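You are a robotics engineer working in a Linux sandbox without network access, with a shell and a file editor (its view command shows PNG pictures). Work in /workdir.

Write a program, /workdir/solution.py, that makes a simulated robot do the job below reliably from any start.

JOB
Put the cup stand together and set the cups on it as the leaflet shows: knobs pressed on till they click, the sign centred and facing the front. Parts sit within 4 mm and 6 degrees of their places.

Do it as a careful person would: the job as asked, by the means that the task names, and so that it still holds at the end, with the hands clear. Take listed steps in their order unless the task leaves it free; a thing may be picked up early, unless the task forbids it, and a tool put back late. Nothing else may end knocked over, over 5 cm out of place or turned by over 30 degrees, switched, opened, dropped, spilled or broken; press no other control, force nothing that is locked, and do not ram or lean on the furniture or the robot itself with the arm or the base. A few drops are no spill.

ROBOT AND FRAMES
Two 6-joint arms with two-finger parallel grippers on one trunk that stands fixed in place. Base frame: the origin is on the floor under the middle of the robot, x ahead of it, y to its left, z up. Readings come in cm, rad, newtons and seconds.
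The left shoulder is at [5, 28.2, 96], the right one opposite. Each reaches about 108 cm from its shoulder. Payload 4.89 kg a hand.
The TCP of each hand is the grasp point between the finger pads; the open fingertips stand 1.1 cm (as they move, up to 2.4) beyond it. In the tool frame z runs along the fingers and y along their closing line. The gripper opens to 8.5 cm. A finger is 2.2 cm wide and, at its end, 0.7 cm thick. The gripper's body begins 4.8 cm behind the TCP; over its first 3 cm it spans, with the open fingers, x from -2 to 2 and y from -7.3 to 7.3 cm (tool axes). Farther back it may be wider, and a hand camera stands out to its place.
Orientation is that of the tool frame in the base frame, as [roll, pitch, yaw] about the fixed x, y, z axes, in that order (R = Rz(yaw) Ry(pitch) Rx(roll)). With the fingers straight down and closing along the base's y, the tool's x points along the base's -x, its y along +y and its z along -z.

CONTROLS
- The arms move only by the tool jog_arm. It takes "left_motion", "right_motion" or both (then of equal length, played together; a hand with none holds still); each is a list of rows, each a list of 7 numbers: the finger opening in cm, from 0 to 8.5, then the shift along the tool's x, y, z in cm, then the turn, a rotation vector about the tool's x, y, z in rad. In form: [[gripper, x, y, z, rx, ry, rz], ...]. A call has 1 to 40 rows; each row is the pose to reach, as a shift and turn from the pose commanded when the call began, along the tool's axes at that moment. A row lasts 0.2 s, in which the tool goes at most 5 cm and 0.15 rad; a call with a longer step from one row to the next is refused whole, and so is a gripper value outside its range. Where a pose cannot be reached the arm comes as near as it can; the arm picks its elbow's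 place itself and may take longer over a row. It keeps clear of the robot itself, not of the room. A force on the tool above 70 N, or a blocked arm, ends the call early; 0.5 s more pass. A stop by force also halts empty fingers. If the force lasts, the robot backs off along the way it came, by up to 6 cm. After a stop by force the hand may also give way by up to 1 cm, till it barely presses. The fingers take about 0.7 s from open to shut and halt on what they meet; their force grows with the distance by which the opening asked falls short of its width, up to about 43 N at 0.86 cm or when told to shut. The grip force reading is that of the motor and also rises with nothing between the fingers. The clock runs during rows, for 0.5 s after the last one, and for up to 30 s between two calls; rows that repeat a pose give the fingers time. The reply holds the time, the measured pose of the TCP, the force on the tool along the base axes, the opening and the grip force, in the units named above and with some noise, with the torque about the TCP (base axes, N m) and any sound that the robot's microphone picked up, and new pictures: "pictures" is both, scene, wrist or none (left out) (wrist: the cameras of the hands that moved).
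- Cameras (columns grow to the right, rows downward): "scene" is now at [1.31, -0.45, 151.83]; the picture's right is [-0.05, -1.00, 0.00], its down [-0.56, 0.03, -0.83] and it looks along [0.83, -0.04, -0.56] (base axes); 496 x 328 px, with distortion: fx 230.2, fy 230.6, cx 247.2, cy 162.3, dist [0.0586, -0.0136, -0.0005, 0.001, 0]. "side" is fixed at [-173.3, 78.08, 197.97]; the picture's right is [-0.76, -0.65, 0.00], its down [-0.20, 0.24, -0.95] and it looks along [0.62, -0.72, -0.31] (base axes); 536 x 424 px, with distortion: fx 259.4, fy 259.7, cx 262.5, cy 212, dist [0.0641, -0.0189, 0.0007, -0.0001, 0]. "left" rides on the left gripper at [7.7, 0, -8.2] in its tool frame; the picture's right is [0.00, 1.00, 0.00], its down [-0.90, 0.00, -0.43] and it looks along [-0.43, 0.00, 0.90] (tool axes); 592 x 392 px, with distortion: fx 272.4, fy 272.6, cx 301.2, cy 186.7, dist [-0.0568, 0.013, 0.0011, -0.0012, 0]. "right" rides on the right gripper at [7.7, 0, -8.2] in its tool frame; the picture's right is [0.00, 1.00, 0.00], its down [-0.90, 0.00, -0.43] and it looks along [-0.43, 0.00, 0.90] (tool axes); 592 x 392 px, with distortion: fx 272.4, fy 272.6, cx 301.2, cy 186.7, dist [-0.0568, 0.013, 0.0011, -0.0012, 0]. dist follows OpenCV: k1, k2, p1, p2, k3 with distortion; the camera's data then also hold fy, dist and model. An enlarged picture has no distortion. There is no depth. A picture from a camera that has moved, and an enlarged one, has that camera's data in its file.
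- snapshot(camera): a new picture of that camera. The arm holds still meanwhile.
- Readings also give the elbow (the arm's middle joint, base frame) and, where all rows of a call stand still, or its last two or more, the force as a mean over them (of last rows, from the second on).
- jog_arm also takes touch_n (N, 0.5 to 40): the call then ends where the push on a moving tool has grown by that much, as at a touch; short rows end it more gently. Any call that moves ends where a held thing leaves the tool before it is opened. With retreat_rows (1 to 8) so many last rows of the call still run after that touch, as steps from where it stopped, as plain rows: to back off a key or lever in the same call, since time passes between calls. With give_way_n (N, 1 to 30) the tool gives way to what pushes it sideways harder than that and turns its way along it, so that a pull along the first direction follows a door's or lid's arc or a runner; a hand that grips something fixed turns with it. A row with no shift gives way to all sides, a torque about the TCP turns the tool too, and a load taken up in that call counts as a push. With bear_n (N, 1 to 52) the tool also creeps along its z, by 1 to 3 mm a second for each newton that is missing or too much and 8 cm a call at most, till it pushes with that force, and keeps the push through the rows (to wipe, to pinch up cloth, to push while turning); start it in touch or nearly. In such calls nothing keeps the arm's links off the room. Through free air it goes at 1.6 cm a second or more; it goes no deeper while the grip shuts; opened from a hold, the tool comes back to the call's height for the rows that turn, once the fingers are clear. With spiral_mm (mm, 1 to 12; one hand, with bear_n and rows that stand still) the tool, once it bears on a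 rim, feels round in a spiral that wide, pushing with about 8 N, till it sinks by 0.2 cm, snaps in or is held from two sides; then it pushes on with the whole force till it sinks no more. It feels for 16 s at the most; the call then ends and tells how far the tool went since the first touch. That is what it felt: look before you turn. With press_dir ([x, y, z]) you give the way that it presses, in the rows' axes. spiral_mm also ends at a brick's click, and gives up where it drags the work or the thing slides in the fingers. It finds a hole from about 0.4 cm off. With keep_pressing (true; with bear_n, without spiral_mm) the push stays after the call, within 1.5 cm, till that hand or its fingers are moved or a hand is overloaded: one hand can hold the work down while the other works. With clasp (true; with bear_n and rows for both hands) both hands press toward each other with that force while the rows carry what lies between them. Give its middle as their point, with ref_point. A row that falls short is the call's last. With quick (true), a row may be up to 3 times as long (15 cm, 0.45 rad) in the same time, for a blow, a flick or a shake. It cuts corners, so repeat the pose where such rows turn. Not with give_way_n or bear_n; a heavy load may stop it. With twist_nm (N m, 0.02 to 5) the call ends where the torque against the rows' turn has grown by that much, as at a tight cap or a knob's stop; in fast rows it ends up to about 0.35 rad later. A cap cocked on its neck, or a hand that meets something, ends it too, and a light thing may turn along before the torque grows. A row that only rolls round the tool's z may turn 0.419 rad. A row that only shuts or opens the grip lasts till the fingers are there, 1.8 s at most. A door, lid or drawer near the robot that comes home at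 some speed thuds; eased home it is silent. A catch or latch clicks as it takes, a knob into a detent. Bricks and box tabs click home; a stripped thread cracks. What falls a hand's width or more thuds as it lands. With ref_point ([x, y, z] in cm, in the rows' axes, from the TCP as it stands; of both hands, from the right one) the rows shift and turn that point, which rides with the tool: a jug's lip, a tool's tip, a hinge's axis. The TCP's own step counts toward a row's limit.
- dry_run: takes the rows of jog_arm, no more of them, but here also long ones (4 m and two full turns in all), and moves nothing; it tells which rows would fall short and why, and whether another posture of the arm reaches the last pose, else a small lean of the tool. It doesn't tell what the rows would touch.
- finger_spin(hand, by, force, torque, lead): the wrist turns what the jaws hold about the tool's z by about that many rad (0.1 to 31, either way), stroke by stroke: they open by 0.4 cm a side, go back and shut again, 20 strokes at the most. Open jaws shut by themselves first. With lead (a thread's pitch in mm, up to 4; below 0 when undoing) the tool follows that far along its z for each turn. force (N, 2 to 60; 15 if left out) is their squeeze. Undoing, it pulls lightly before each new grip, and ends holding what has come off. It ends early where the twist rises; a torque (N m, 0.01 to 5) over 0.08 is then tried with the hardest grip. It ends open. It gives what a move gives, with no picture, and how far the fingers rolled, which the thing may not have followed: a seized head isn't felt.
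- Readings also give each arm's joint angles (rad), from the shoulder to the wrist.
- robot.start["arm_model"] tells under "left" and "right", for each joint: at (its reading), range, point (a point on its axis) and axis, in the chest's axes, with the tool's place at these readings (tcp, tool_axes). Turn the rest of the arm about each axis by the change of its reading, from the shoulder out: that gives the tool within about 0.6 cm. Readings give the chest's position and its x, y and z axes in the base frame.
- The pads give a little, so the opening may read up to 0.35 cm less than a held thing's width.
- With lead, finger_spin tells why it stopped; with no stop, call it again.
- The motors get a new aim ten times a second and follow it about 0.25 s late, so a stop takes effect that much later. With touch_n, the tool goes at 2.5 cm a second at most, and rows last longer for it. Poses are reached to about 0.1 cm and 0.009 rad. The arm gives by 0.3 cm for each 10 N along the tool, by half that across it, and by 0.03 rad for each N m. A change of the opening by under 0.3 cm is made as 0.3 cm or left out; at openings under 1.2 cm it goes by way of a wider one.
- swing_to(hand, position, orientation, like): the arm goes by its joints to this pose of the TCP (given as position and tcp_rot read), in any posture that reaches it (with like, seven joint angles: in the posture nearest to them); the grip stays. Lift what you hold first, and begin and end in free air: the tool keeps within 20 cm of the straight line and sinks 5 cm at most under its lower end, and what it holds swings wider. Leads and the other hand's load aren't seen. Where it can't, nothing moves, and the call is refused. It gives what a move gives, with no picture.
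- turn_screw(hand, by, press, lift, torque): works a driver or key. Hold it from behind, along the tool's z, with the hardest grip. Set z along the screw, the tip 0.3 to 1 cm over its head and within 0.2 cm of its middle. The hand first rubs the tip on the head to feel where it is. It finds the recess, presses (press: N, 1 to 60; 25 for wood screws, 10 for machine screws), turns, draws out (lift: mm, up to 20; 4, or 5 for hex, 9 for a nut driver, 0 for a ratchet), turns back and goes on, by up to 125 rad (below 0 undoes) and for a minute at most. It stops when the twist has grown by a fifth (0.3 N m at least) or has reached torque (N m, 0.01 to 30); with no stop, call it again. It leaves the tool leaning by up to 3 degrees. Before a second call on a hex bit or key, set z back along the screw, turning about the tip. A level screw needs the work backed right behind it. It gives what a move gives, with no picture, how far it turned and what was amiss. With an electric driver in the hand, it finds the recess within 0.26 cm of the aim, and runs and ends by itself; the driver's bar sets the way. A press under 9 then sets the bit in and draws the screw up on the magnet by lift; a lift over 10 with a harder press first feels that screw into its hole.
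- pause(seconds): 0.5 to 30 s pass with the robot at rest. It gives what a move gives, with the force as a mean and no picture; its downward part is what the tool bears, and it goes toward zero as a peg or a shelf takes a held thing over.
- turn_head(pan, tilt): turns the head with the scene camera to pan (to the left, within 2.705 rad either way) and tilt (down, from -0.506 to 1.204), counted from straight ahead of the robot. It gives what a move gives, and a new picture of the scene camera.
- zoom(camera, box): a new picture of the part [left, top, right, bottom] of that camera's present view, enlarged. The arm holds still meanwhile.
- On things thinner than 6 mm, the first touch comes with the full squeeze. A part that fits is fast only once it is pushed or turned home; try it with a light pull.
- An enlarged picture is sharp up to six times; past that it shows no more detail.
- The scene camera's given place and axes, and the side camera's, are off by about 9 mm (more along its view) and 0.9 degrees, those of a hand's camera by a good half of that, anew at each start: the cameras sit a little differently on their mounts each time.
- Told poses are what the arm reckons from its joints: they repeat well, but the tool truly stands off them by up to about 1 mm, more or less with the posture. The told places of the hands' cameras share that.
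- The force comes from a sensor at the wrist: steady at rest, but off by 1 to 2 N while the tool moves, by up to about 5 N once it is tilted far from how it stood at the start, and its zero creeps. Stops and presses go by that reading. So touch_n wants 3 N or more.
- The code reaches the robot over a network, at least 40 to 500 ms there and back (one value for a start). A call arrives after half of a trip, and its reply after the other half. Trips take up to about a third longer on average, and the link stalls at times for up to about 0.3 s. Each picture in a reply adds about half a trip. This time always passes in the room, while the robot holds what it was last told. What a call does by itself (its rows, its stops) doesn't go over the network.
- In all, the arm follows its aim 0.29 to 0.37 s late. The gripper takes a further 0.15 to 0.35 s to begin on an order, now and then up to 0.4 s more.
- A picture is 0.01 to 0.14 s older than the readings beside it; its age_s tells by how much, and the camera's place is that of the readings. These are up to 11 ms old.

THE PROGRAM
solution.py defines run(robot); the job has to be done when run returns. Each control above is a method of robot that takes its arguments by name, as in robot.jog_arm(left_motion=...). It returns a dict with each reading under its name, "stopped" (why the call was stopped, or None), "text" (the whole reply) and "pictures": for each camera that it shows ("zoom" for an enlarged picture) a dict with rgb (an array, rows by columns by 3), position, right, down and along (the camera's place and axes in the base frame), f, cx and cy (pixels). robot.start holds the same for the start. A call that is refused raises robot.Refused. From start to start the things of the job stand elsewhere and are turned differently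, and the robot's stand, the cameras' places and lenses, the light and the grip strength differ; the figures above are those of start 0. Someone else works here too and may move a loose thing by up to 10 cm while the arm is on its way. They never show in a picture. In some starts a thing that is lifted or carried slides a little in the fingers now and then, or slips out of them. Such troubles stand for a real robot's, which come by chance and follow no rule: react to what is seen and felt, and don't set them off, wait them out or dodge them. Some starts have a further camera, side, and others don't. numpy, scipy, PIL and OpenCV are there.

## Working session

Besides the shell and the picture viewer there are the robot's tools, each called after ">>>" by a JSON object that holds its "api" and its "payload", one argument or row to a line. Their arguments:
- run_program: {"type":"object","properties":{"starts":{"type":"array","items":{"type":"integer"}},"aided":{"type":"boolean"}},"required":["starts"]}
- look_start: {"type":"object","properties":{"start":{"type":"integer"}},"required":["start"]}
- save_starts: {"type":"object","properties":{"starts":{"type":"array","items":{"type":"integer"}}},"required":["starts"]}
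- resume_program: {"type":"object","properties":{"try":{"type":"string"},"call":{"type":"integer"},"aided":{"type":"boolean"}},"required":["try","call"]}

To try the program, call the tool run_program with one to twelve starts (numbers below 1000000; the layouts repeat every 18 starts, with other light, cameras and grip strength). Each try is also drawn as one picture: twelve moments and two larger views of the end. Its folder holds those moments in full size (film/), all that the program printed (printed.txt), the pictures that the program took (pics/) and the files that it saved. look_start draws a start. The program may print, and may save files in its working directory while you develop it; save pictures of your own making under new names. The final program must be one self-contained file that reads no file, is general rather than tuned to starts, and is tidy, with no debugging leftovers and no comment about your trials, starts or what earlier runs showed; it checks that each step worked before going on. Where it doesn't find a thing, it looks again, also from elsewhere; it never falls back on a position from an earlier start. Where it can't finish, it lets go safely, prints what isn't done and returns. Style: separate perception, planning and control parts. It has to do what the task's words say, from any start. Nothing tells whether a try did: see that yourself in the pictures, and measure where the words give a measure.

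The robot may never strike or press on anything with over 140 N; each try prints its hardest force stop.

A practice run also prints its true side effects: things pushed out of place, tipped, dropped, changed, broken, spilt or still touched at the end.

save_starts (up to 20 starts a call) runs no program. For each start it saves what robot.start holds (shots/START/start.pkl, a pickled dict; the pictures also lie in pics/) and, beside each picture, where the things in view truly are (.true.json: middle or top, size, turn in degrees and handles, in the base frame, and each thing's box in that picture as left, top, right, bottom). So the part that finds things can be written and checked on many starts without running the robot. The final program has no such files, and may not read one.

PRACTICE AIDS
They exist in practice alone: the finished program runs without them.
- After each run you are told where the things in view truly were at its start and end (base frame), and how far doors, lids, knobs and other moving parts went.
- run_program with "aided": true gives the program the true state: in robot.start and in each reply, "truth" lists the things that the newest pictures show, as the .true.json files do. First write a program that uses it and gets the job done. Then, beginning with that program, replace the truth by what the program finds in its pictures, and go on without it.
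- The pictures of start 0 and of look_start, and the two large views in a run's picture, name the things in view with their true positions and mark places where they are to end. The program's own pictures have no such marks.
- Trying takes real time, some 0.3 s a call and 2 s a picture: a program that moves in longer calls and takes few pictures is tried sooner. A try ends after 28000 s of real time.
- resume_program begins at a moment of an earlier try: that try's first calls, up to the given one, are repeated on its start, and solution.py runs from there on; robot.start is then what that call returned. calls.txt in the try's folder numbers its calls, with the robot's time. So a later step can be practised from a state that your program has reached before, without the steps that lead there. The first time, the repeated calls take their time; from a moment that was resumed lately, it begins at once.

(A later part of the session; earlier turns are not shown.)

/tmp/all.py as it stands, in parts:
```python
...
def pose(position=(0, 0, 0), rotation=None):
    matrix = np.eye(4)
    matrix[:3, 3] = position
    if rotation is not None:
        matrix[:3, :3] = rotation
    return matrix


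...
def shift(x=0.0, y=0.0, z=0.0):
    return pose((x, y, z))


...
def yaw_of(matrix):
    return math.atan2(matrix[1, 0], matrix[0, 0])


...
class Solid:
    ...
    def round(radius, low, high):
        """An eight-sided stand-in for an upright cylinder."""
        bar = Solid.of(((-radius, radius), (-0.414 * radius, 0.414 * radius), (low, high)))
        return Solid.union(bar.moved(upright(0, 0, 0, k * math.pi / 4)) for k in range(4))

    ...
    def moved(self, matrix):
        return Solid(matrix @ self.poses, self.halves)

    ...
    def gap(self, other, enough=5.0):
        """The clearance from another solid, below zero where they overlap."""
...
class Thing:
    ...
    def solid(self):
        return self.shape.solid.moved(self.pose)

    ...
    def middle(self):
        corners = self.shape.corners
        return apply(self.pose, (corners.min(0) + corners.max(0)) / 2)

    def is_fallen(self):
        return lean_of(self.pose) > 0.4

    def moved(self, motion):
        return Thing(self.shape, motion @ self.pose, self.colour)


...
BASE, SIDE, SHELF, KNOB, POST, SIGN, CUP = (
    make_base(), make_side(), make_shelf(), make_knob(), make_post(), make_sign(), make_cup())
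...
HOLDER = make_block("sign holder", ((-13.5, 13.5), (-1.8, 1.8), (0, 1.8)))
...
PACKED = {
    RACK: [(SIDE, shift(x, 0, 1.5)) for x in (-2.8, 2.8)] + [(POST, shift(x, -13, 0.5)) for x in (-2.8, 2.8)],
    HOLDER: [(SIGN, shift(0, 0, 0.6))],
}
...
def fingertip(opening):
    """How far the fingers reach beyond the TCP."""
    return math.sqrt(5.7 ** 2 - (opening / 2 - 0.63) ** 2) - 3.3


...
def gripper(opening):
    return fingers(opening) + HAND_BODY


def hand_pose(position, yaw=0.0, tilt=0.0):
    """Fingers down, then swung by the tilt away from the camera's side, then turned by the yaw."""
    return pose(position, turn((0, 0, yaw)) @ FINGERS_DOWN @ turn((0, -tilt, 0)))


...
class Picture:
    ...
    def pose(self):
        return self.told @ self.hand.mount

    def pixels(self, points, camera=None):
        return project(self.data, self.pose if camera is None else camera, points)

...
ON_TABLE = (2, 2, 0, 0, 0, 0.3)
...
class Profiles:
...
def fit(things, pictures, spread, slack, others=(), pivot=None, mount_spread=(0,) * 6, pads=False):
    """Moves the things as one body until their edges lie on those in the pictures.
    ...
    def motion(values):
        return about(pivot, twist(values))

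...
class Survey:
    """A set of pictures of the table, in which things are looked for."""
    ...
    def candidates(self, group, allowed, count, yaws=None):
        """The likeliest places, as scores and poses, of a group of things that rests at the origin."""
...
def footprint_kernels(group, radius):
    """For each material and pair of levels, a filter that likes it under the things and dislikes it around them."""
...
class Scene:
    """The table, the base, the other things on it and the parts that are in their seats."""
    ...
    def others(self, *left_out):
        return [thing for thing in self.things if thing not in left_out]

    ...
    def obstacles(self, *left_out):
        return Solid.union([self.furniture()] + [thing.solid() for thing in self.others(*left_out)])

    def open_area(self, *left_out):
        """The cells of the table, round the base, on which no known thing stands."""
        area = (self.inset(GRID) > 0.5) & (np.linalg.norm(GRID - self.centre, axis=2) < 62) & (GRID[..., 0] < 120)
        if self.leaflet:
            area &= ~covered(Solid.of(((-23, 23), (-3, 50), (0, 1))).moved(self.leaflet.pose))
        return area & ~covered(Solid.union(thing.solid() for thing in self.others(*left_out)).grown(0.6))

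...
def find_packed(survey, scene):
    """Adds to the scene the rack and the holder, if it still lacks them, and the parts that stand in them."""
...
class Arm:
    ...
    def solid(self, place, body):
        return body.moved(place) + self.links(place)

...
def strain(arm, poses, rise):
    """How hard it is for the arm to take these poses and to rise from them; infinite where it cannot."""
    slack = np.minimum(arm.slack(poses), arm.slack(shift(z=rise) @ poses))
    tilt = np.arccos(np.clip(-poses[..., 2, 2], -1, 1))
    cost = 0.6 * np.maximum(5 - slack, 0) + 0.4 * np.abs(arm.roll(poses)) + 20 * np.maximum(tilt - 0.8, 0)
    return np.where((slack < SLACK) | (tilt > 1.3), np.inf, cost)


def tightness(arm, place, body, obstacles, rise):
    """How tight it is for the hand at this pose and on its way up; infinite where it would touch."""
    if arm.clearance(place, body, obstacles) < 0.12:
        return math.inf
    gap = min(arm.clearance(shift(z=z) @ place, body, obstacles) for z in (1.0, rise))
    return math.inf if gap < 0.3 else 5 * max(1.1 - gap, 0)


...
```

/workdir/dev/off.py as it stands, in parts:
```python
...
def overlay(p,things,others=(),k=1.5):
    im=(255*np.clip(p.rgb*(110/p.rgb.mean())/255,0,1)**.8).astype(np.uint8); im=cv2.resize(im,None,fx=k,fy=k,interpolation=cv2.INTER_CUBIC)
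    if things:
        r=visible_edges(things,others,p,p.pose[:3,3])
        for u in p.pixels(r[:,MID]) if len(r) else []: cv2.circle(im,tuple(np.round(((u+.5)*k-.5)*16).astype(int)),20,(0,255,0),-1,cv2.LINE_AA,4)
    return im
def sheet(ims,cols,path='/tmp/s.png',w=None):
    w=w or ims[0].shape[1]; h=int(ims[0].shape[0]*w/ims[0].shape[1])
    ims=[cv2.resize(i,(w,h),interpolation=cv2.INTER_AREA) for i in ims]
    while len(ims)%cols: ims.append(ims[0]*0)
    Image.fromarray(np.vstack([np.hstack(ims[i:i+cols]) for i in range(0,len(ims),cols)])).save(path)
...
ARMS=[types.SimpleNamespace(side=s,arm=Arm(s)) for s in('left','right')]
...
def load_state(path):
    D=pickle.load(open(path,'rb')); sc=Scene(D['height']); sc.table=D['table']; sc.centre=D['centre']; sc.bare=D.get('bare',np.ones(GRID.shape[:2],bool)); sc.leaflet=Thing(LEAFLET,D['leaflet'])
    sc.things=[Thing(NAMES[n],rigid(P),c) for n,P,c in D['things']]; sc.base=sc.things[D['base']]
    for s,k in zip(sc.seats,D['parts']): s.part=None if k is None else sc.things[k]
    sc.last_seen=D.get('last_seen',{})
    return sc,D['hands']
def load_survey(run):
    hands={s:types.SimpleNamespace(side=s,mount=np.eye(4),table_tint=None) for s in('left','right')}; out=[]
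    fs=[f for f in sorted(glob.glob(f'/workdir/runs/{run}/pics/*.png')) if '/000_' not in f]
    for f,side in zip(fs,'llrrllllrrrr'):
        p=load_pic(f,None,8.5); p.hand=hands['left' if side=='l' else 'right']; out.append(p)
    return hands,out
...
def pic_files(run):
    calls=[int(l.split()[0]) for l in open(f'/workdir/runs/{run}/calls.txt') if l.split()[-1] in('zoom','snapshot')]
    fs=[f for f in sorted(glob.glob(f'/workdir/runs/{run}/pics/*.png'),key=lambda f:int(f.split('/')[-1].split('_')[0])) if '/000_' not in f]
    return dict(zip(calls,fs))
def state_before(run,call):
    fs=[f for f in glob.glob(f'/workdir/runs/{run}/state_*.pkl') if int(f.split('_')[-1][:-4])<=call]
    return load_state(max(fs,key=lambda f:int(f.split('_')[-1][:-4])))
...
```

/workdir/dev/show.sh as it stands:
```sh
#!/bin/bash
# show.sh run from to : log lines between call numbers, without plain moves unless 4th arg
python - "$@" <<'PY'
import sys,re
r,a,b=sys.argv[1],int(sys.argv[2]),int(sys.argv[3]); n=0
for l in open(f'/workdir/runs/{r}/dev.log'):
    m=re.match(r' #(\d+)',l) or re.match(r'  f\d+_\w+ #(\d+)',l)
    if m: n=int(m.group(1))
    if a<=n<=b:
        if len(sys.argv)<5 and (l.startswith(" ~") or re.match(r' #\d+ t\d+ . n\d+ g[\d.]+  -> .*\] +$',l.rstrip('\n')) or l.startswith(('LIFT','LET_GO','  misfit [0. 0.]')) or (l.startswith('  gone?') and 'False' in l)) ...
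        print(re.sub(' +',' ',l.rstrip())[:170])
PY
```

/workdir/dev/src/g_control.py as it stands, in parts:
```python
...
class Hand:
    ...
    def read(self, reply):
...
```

```bash
cd /workdir/dev; cat > /tmp/k3.py <<'E'
exec(open('/workdir/dev/off.py').read())
run='023_start162'
F=pic_files(run); ks=sorted(F); print(ks[:30])
ims=[np.asarray(Image.open(F[k]).convert('RGB')) for k in ks[:4]]
ims+= [np.asarray(Image.open(f'/workdir/runs/{run}/{n}.jpg')) for n in ('f009_shelf','f033_sign')]
sheet(ims,3,'/tmp/s.png',600)
E
python /tmp/k3.py; ./show.sh 023_start162 0 82 | grep -v "^ #" | cut -c1-160 | head -30; cat /tmp/v1.py; grep "#89 " ../runs/023_start162/dev.log; grep -A3 "#88" ../runs/023_start162/dev.log | head -3 | cut -c1-200;  grep "#87 " ../runs/023_start162/dev.log
```

```text
[3, 5, 9, 11, 14, 16, 19, 21, 24, 26, 29, 31, 34, 36, 38, 41, 43, 45, 47, 49, 51, 53, 55, 57, 59, 62, 64, 66, 68, 70]
SURVEY
SEARCH
FIND_STRAYS shelf [ 0. -7.5 4.2]
 f001_shelf #38 sup 0.45/0.34 n 241 d [ 0.08 -0.04 0. -3.1 0.76 -0.05] BAD
 f002_shelf #38 sup 0.49/0.13 n 243 d [ 0.3 0.11 -0.3 6.35 -1.02 -0.25] BAD
 identify shelf [ 65.32 -34.37 75.79 131.12 -121.38 0.21] -> [ 65.32 -34.37 75.79 131.12 -121.38 0.21] False
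 f003_shelf #45 sup 0.23/0.17 n 254 d [-0.08 0.1 0.86 9.3 6.52 -0.87] BAD
 f004_shelf #45 sup 0.28/0.23 n 196 d [-0.04 0. -0.18 5.49 2.89 -0.28] BAD
 identify shelf [ 76.16 39.55 73.14 4.36 2.16 162.11] -> [ 76.16 39.55 73.14 4.36 2.16 162.11] False
FIND_STRAYS shelf [ 0. -7.5 4.2]
 f005_shelf #59 sup 0.19/0.14 n 217 d [-0.24 0.21 0.46 7.82 7.86 0.43] BAD
 f006_shelf #59 sup 0.23/0.21 n 198 d [-0.03 0.06 -0.05 3.88 1.3 0.38] BAD
 identify shelf [ 76.14 39.62 73.1 3.13 -1.39 162.25] -> [ 76.14 39.62 73.1 3.13 -1.39 162.25] False
 f007_shelf #66 sup 0.58/0.34 n 264 d [ -0.78 0.13 1.14 -166.79 -0.16 -0.37] OK
 f008_shelf #66 sup 0.58/0.33 n 264 d [-0. -0. -0. 0.02 0.01 -0.01] OK
 identify shelf [ 65.24 -33.67 73.19 13.42 15.13 93.77] -> [ 65.53 -34.43 74.33 -105.54 -114.52 32.07] False
FIND_STRAYS shelf [ 0. -7.5 4.2]
 f009_shelf #81 sup 0.22/0.19 n 224 d [-0.26 0.22 0.43 3.48 7.37 -0.92] BAD
 f010_shelf #81 sup 0.24/0.21 n 204 d [-0.04 -0.09 -0.14 -2.48 0.73 0.11] BAD
 identify shelf [ 76.13 39.64 73.06 2.62 -3.23 162.22] -> [ 76.13 39.64 73.06 2.62 -3.23 162.22] False
exec(open('/workdir/dev/off.py').read())
def resurvey(run):
    hands,pics=load_survey(run); sc0,H=load_state(min(glob.glob(f'/workdir/runs/{run}/state_*.pkl'),key=lambda f:int(f.split('_')[-1][:-4])))
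    for s,h in zip(('left','right'),H): hands[s].mount,hands[s].table_tint=h[0],h[1]
    sc=Scene(sc0.height); sc.table=sc0.table; sc.centre=sc0.centre; sc.base=sc0.base; sc.leaflet=sc0.leaflet; sc.things=[sc.base]
    return sc,Survey(pics[:4],sc.height),sc0
if __name__=='__main__' and len(sys.argv)>1:
    sc,sv,sc0=resurvey(sys.argv[1]); find_packed(sv,sc)
    sv.look_past([t for t in sc.things if t.shape in (SIDE,POST,SIGN)])
    g=[Thing(KNOB,np.eye(4))]
    for score,P in sv.candidates(g,sc.open_area(),10):
        m=fit([g[0].moved(P)],sv.pictures,ON_TABLE,1.0,sv.known); print(round(score,2),P[:2,3],round(m.support,2),round(m.seen))
    sheet([overlay(p,[t for t in sc0.things if t.shape is KNOB]) for p in sv.pictures[1:3]],2)
 #89 t261 r n23 g8.5  -> [61.89 31.49 96.95] op 8.51 F [-0.9, 0.4, 0.0] T [-0.01, -0.13, 0.01]  {'right hand out of reach, approached as far as the arm can': 'row 19 (row 19: the arm would meet the other arm; short by 0.9 cm and 0.017 rad)'}
  f011_shelf #88 sup 0.47/0.38 n 238 d [ 0.04 -0.   -0.39 -4.3  -0.16 -0.21] BAD
  f012_shelf #88 sup 0.49/0.40 n 241 d [ 0.03  0.09 -0.37  3.86  0.62  0.15] BAD
  identify shelf [  65.34  -34.27   75.31  131.38 -121.53    4.39] -> [  65.34  -34.27   75.31  131.38 -121.53    4.39] False
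 #87 t255 r n25 g8.5  -> [ 61.91 -28.88  95.86] op 8.51 F [0.0, 0.0, -1.0] T [-0.05, -0.04, 0.03]  
```

View /tmp/s.png

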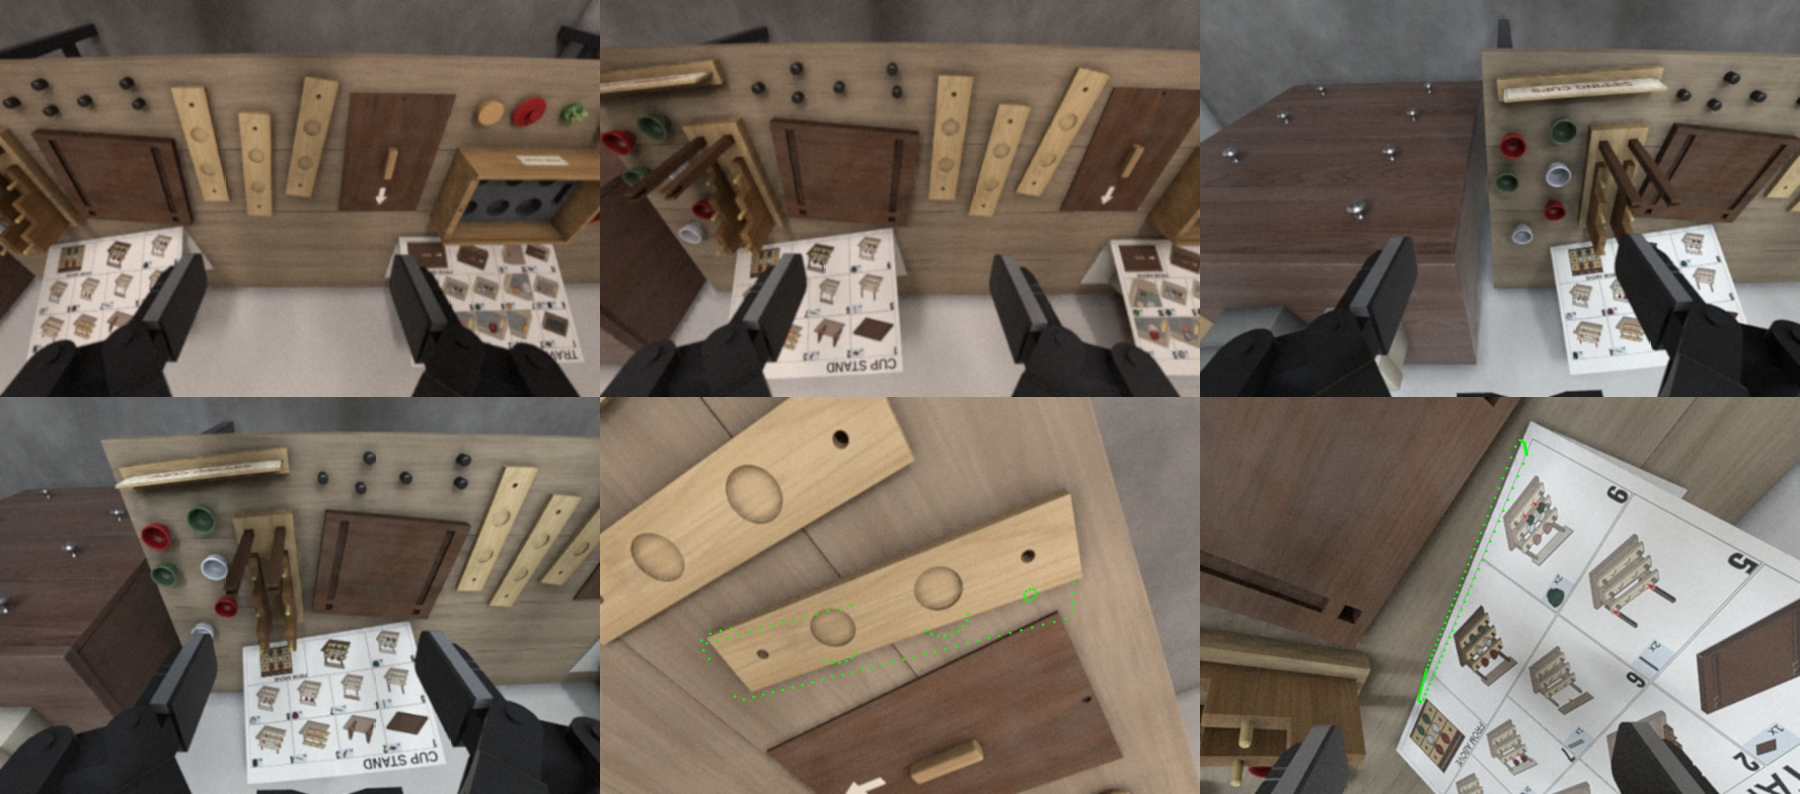

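```bash
cd /workdir/dev; cat > /tmp/k4.py <<'E'
import sys; sys.argv=sys.argv[:1]
exec(open('/workdir/dev/off.py').read())
def resurvey(run):
    hands,pics=load_survey(run); sc0,H=load_state(min(glob.glob(f'/workdir/runs/{run}/state_*.pkl'),key=lambda f:int(f.split('_')[-1][:-4])))
    for s,h in zip(('left','right'),H): hands[s].mount,hands[s].table_tint=h[0],h[1]
    sc=Scene(sc0.height); sc.table=sc0.table; sc.centre=sc0.centre; sc.base=sc0.base; sc.leaflet=sc0.leaflet; sc.things=[sc.base]
    return sc,Survey(pics[:4],sc.height),sc0
sc,sv,sc0=resurvey('023_start162'); find_packed(sv,sc)
print(sc.table.round(), [p.hand.table_tint for p in sv.pictures])
g=[Thing(SHELF,np.eye(4))]
for score,P in sv.candidates(g,sc.open_area(),6):
    m=fit([g[0].moved(P)],sv.pictures,ON_TABLE,1.0,sv.known); print(round(score,2),P[:2,3],round(math.degrees(yaw_of(P))),round(m.support,2),round(m.seen))
k=[k for k in sv.columns if k[0]==('light wood',)][-1]
g3=lambda a:np.dstack([(np.clip(a,0,1)*255).astype(np.uint8)]*3)
ims=[g3(sv.columns[k])[:,::1],g3(sc.open_area()*1.),g3(sv.chances[0]['light wood']),g3(sv.chances[1]['light wood'])]
sheet(ims,2,'/tmp/s.png',730)
E
python /tmp/k4.py
```

```text
[[ 59.  43.]
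 [ 60. -50.]
 [ 60. -51.]
 [124. -51.]
 [127. -50.]
 [128. -50.]
 [129. -48.]
 [129.   9.]
 [129.  68.]
 [129.  70.]
 [ 59.  70.]] [array([4.56, 0.17, 0.2 ]), array([4.56, 0.17, 0.2 ]), array([4.66, 0.08, 0.14]), array([4.66, 0.08, 0.14])]
0.84 [77.2 17.2] 0 0.75 430
0.84 [82.  27.6] 177 0.76 393
0.5 [75.6 39.6] -2 0.39 315
0.38 [86.  32.4] -45 0.29 394
0.36 [79.6 22.8] 142 0.31 418
0.36 [79.2 32. ] 34 0.26 388
```

View /tmp/s.png

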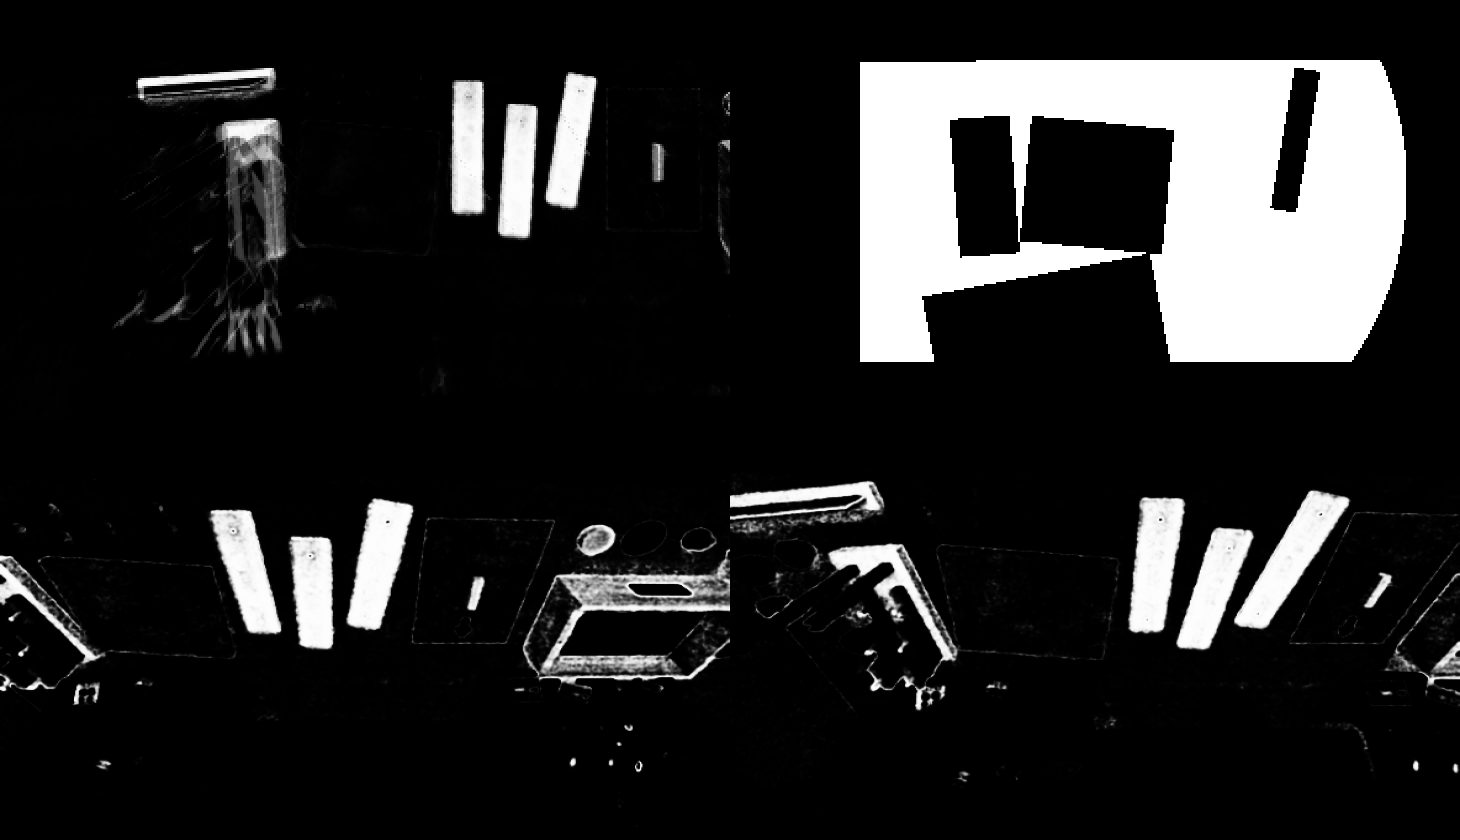

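```bash
cd /workdir/dev; cat > /tmp/rs.py <<'E'
exec(open('/workdir/dev/off.py').read())
def resurvey(run):
    hands,pics=load_survey(run); sc0,H=load_state(min(glob.glob(f'/workdir/runs/{run}/state_*.pkl'),key=lambda f:int(f.split('_')[-1][:-4])))
    for s,h in zip(('left','right'),H): hands[s].mount,hands[s].table_tint=h[0],h[1]
    sc=Scene(sc0.height); sc.table=sc0.table; sc.centre=sc0.centre; sc.base=sc0.base; sc.leaflet=sc0.leaflet; sc.things=[sc.base]
    return sc,Survey(pics[:4],sc.height),sc0
E
cat > /tmp/k5.py <<'E'
exec(open('/tmp/rs.py').read())
for run in ['023_start162','023_start161','023_start163','023_start165','021_start144']:
    sc,sv,sc0=resurvey(run)
    g=[Thing(HOLDER,np.eye(4))]+[Thing(*e) for e in PACKED[HOLDER]]
    print(run,list(footprint_kernels(g,14)))
    for score,P in sv.candidates(g,sc.open_area(),3):
        m=fit([t.moved(P) for t in g],sv.pictures,ON_TABLE,1.0,sv.known); print('  ',round(score,2),P[:2,3],round(math.degrees(yaw_of(P))),round(m.support,2),round(m.seen))
sc,_=state_before('023_start158',386)
th=[t for t in sc.things if t.shape is KNOB and t.is_fallen()][0]
print(th.middle(),th.pose[:3,2])
for t in sc.others(th):
    if t.solid().gap(th.solid(),9)<8: print(t.name,t.middle(),round(t.solid().gap(th.solid(),9),1))
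obst=sc.obstacles(th)
for yaw in np.arange(0,6.28,.2618):
    row=[]
    for tilt in (-.9,-.6,-.3,0,.3,.6,.9):
        z=.25+1.1*math.cos(tilt)+1.1*abs(math.sin(tilt)); P=hand_pose((*th.middle()[:2],sc.height+z),yaw,tilt)@shift(z=1.1-fingertip(1.8))
        row.append(min(float(strain(h.arm,P,3))+tightness(h.arm,P,gripper(3.5),obst,3) for h in ARMS))
    print(round(math.degrees(yaw)),np.array(row).round(1))
E
python /tmp/k5.py; grep -h -B1 "identify" ../runs/0{18,20,21,22,23}*/dev.log | grep -A1 "OK$" | awk '/sup/{s=$4} /identify/{print $2,$3,s,$NF}' | sed 's/\[[0-9.]*//' | sort | awk '{k=$1" "$NF; a[k]=a[k]" "$(NF-1)} END{for(k in a)print k":"a[k]}' | cut -c1-900
```

```text
023_start162 [(('light wood', 'cream'), np.float64(0.5), np.float64(1.6)), (('cream', 'white'), np.float64(2.2), np.float64(5.9))]
   0.35 [ 64.  -34.4] -87 0.44 446
   0.3 [75.6 36.8] -11 0.52 429
   0.29 [82.  28.4] 177 0.45 456
023_start161 [(('light wood', 'cream'), np.float64(0.5), np.float64(1.6)), (('cream', 'white'), np.float64(2.2), np.float64(5.9))]
   0.4 [ 64.8 -36. ] 88 0.75 387
   0.29 [83.6 36.4] 177 0.61 361
   0.29 [79.6 18. ] 0 0.49 548
023_start163 [(('light wood', 'cream'), np.float64(0.5), np.float64(1.6)), (('cream', 'white'), np.float64(2.2), np.float64(5.9))]
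   0.43 [ 64.  -40.4] 93 0.74 363
   0.28 [88.  12.4] -175 0.51 530
   0.28 [80.4 22. ] 4 0.55 508
023_start165 [(('light wood', 'cream'), np.float64(0.5), np.float64(1.6)), (('cream', 'white'), np.float64(2.2), np.float64(5.9))]
   0.37 [ 64.4 -29.6] 93 0.65 407
   0.29 [83.6 42. ] 0 0.52 437
   0.29 [80.  23.2] 177 0.55 504
021_start144 [(('light wood', 'cream'), np.float64(0.5), np.float64(1.6)), (('cream', 'white'), np.float64(2.2), np.float64(5.9))]
   0.31 [ 64.  -34.8] -87 0.66 449
   0.31 [77.2 18. ] 0 0.47 547
   0.3 [75.6 36.4] -11 0.51 434
[ 76.45 -16.26  73.97] [-0.83 -0.56 -0.03]
base [79.67  2.36 74.15] 3.8
rack [ 90.6  -20.03  74.4 ] -0.0
side [78.21 -7.64 80.45] 6.5
post [ 80.75 -16.74  83.15] 2.2
post [ 80.48 -22.33  83.15] 5.3
sign holder [ 70.54 -30.96  74.05] 3.3
sign [ 70.57 -30.93  76.5 ] 5.2
shelf [72.17  2.34 77.95] 4.6
shelf [78.17  2.36 81.45] 5.9
knob [78.21 -7.64 83.05] 7.2
0 [inf inf inf inf inf inf inf]
15 [inf inf inf inf inf inf inf]
30 [inf inf inf inf inf inf inf]
45 [inf inf inf inf inf inf inf]
60 [inf inf inf inf inf inf inf]
75 [inf inf inf inf inf inf inf]
90 [inf inf inf inf inf inf inf]
105 [inf inf inf inf inf inf inf]
120 [inf inf inf inf inf inf inf]
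135 [inf inf inf inf inf inf inf]
150 [inf inf inf inf inf inf inf]
165 [inf inf inf inf inf inf inf]
180 [inf inf inf inf inf inf inf]
195 [inf inf inf inf inf inf inf]
210 [inf inf inf inf inf inf inf]
225 [inf inf inf inf inf inf inf]
240 [inf inf inf inf inf inf inf]
255 [inf inf inf inf inf inf inf]
270 [inf inf inf inf inf inf inf]
285 [inf inf inf inf inf inf inf]
300 [inf inf inf inf inf inf inf]
315 [inf inf inf inf inf inf inf]
330 [inf inf inf inf inf inf inf]
345 [inf inf inf inf inf inf inf]
shelf True: 0.55/0.37 0.60/0.37 0.62/0.38 0.83/0.74 0.83/0.75 0.84/0.77 0.85/0.74 0.86/0.77 0.86/0.77 0.86/0.78 0.86/0.80 0.87/0.80 0.88/0.79 0.88/0.81 0.88/0.81 0.88/0.83 0.89/0.79 0.89/0.82 0.89/0.83 0.90/0.79 0.90/0.79 0.90/0.80 0.90/0.81 0.91/0.80 0.91/0.85 0.93/0.85 0.93/0.90 0.95/0.88 0.97/0.96 0.97/0.96 0.97/0.96 0.97/0.97 0.97/0.97 0.97/0.97 0.97/0.97
green True: 0.84/0.79
knob True: 0.58/0.48 0.61/0.48 0.61/0.49 0.62/0.53 0.65/0.53 0.74/0.66 0.86/0.78 0.88/0.77 0.89/0.79 0.89/0.79 0.89/0.79 0.90/0.79 0.90/0.84 0.92/0.80 0.92/0.85 0.92/0.85 0.93/0.80 0.93/0.81 0.93/0.86 0.93/0.86 0.93/0.87 0.93/0.88 0.93/0.88 0.94/0.88 0.94/0.88 0.94/0.88 0.96/0.89 0.97/0.93 0.99/0.96
knob False: 0.57/0.51 0.59/0.47 0.59/0.51 0.60/0.49 0.60/0.49 0.60/0.55 0.61/0.47 0.65/0.57 0.70/0.60 0.71/0.63 0.73/0.57 0.77/0.71
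side True: 0.85/0.77 0.86/0.81 0.89/0.83 0.89/0.84 0.91/0.85 0.91/0.86 0.91/0.88 0.92/0.88 0.92/0.88 0.93/0.89
shelf False: 0.57/0.30 0.58/0.33 0.58/0.36 0.58/0.36 0.58/0.38 0.58/0.41 0.58/0.42 0.59/0.31 0.59/0.47 0.60/0.31 0.62/0.32 0.95/0.92 0.99/0.98 0.99/0.98 1.00/0.98 1.00/0.98 1.00/0.98 1.00/0.99 1.00/1.00 1.00/1.00 1.00/1.00 1.00/1.00 1.00/1.00 1.00/1.00 1.00/1.00 1.00/1.00 1.00/1.00 1.00/1.00 1.00/1.00 1.00/1.00 1.00/1.00 1.00/1.00
sign True: 0.58/0.40 0.66/0.49 0.72/0.34 0.90/0.81
post True: 0.93/0.86 0.93/0.92 0.97/0.96 0.98/0.96
post False: 0.55/0.41 0.55/0.42 0.55/0.43 0.55/0.43 0.55/0.43 0.55/0.46 0.55/0.47 0.55/0.47 0.55/0.48 0.56/0.31 0.56/0.31 0.56/0.39 0.56/0.39 0.56/0.43 0.56/0.45 0.56/0.45 0.56/0.46 0.56/0.49 0.57/0.37 0.57/0.44 0.57/0.46 0.57/0.46 0.57/0.50 0.57/0.52 0.58/0.38 0.58/0.44 0.58/0.47 0.58/0.47 0.58/0.48 0.59/0.41 0.59/0.41 0.60/0.39 0.60/0.42 0.60/0.45 0.60/0.46 0.61/0.44 0.61/0.47 0.61/0.49 0.62/0.49 0.93/0.40 0.93/0.65 0.95/0.55 0.97/0.63
white True: 0.98/0.96
sign False: 0.56/0.38 0.60/0.49 0.61/0.43 0.61/0.44 0.62/0.48 0.63/0.51 0.63/0.51 0.64/0.51 0.64/0.59 0.65/0.59 0.66/0.44 0.66/0.57 0.67/0.49 0.68/0.44 0.68/0.49 0.68/0.50 0.69/0.49 0.69/0.54 0.69/0.56 0.70/0.34 0.70/0.42 0.70/0.45 0.70/0.46 0.70/0.50 0.70/0.55 0.70/0.58 0.70/0.64 0.71/0.51 0.71/0.51 0.72/0.54 0.72/0.54 0.72/0.61 0.72/0.63 0.73/0.59 0.73/0.60 0.73/0.62 0.73/0.64 0.73/0.65 0.74/0.65 0.74/0.68 0.75/0.57 0.75/0.59 0.75/0.62 0.75/0.66 0.76/0.44 0.76/0.56 0.76/0.71 0.77/0.45 0.77/0.72 0.78/0.73 0.79/0.36 0.82/0.62
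```

```bash
cd /workdir/dev; cat > /tmp/k6.py <<'E'
exec(open('/tmp/rs.py').read())
ims=[]
for run in ['023_start162','023_start165']:
    sc,sv,sc0=resurvey(run)
    g=[Thing(HOLDER,np.eye(4))]+[Thing(*e) for e in PACKED[HOLDER]]
    score,P=sv.candidates(g,sc.open_area(),1)[0]
    for slack in (1.0,1.6):
        m=fit([t.moved(P) for t in g],sv.pictures,ON_TABLE,slack,sv.known); print(six(P),six(m.motion@P),m.support)
    T=[t.moved(m.motion@P) for t in g]
    for p in sv.pictures[2:4]:
        im=overlay(p,T,k=4); u=p.pixels(T[0].middle()[None])[0]*4; x,y=int(u[0]),int(u[1])
        ims.append(im[max(y-150,0):max(y-150,0)+300,max(x-450,0):max(x-450,0)+900])
sheet(ims,2,'/tmp/s.png',900)
E
python /tmp/k6.py
```

```text
[ 64.   -34.4   72.99   0.     0.   -86.55] [ 64.09 -34.9   72.99   0.     0.   -86.43] 0.43768463753953013
[ 64.   -34.4   72.99   0.     0.   -86.55] [ 64.38 -34.89  72.99   0.     0.   -85.26] 0.5409111642498527
[ 64.4  -29.6   73.02   0.     0.    92.55] [ 64.81 -30.04  73.02   0.     0.    92.38] 0.6457486192024292
[ 64.4  -29.6   73.02   0.     0.    92.55] [ 64.81 -30.04  73.02   0.     0.    92.39] 0.6482049093411572
```

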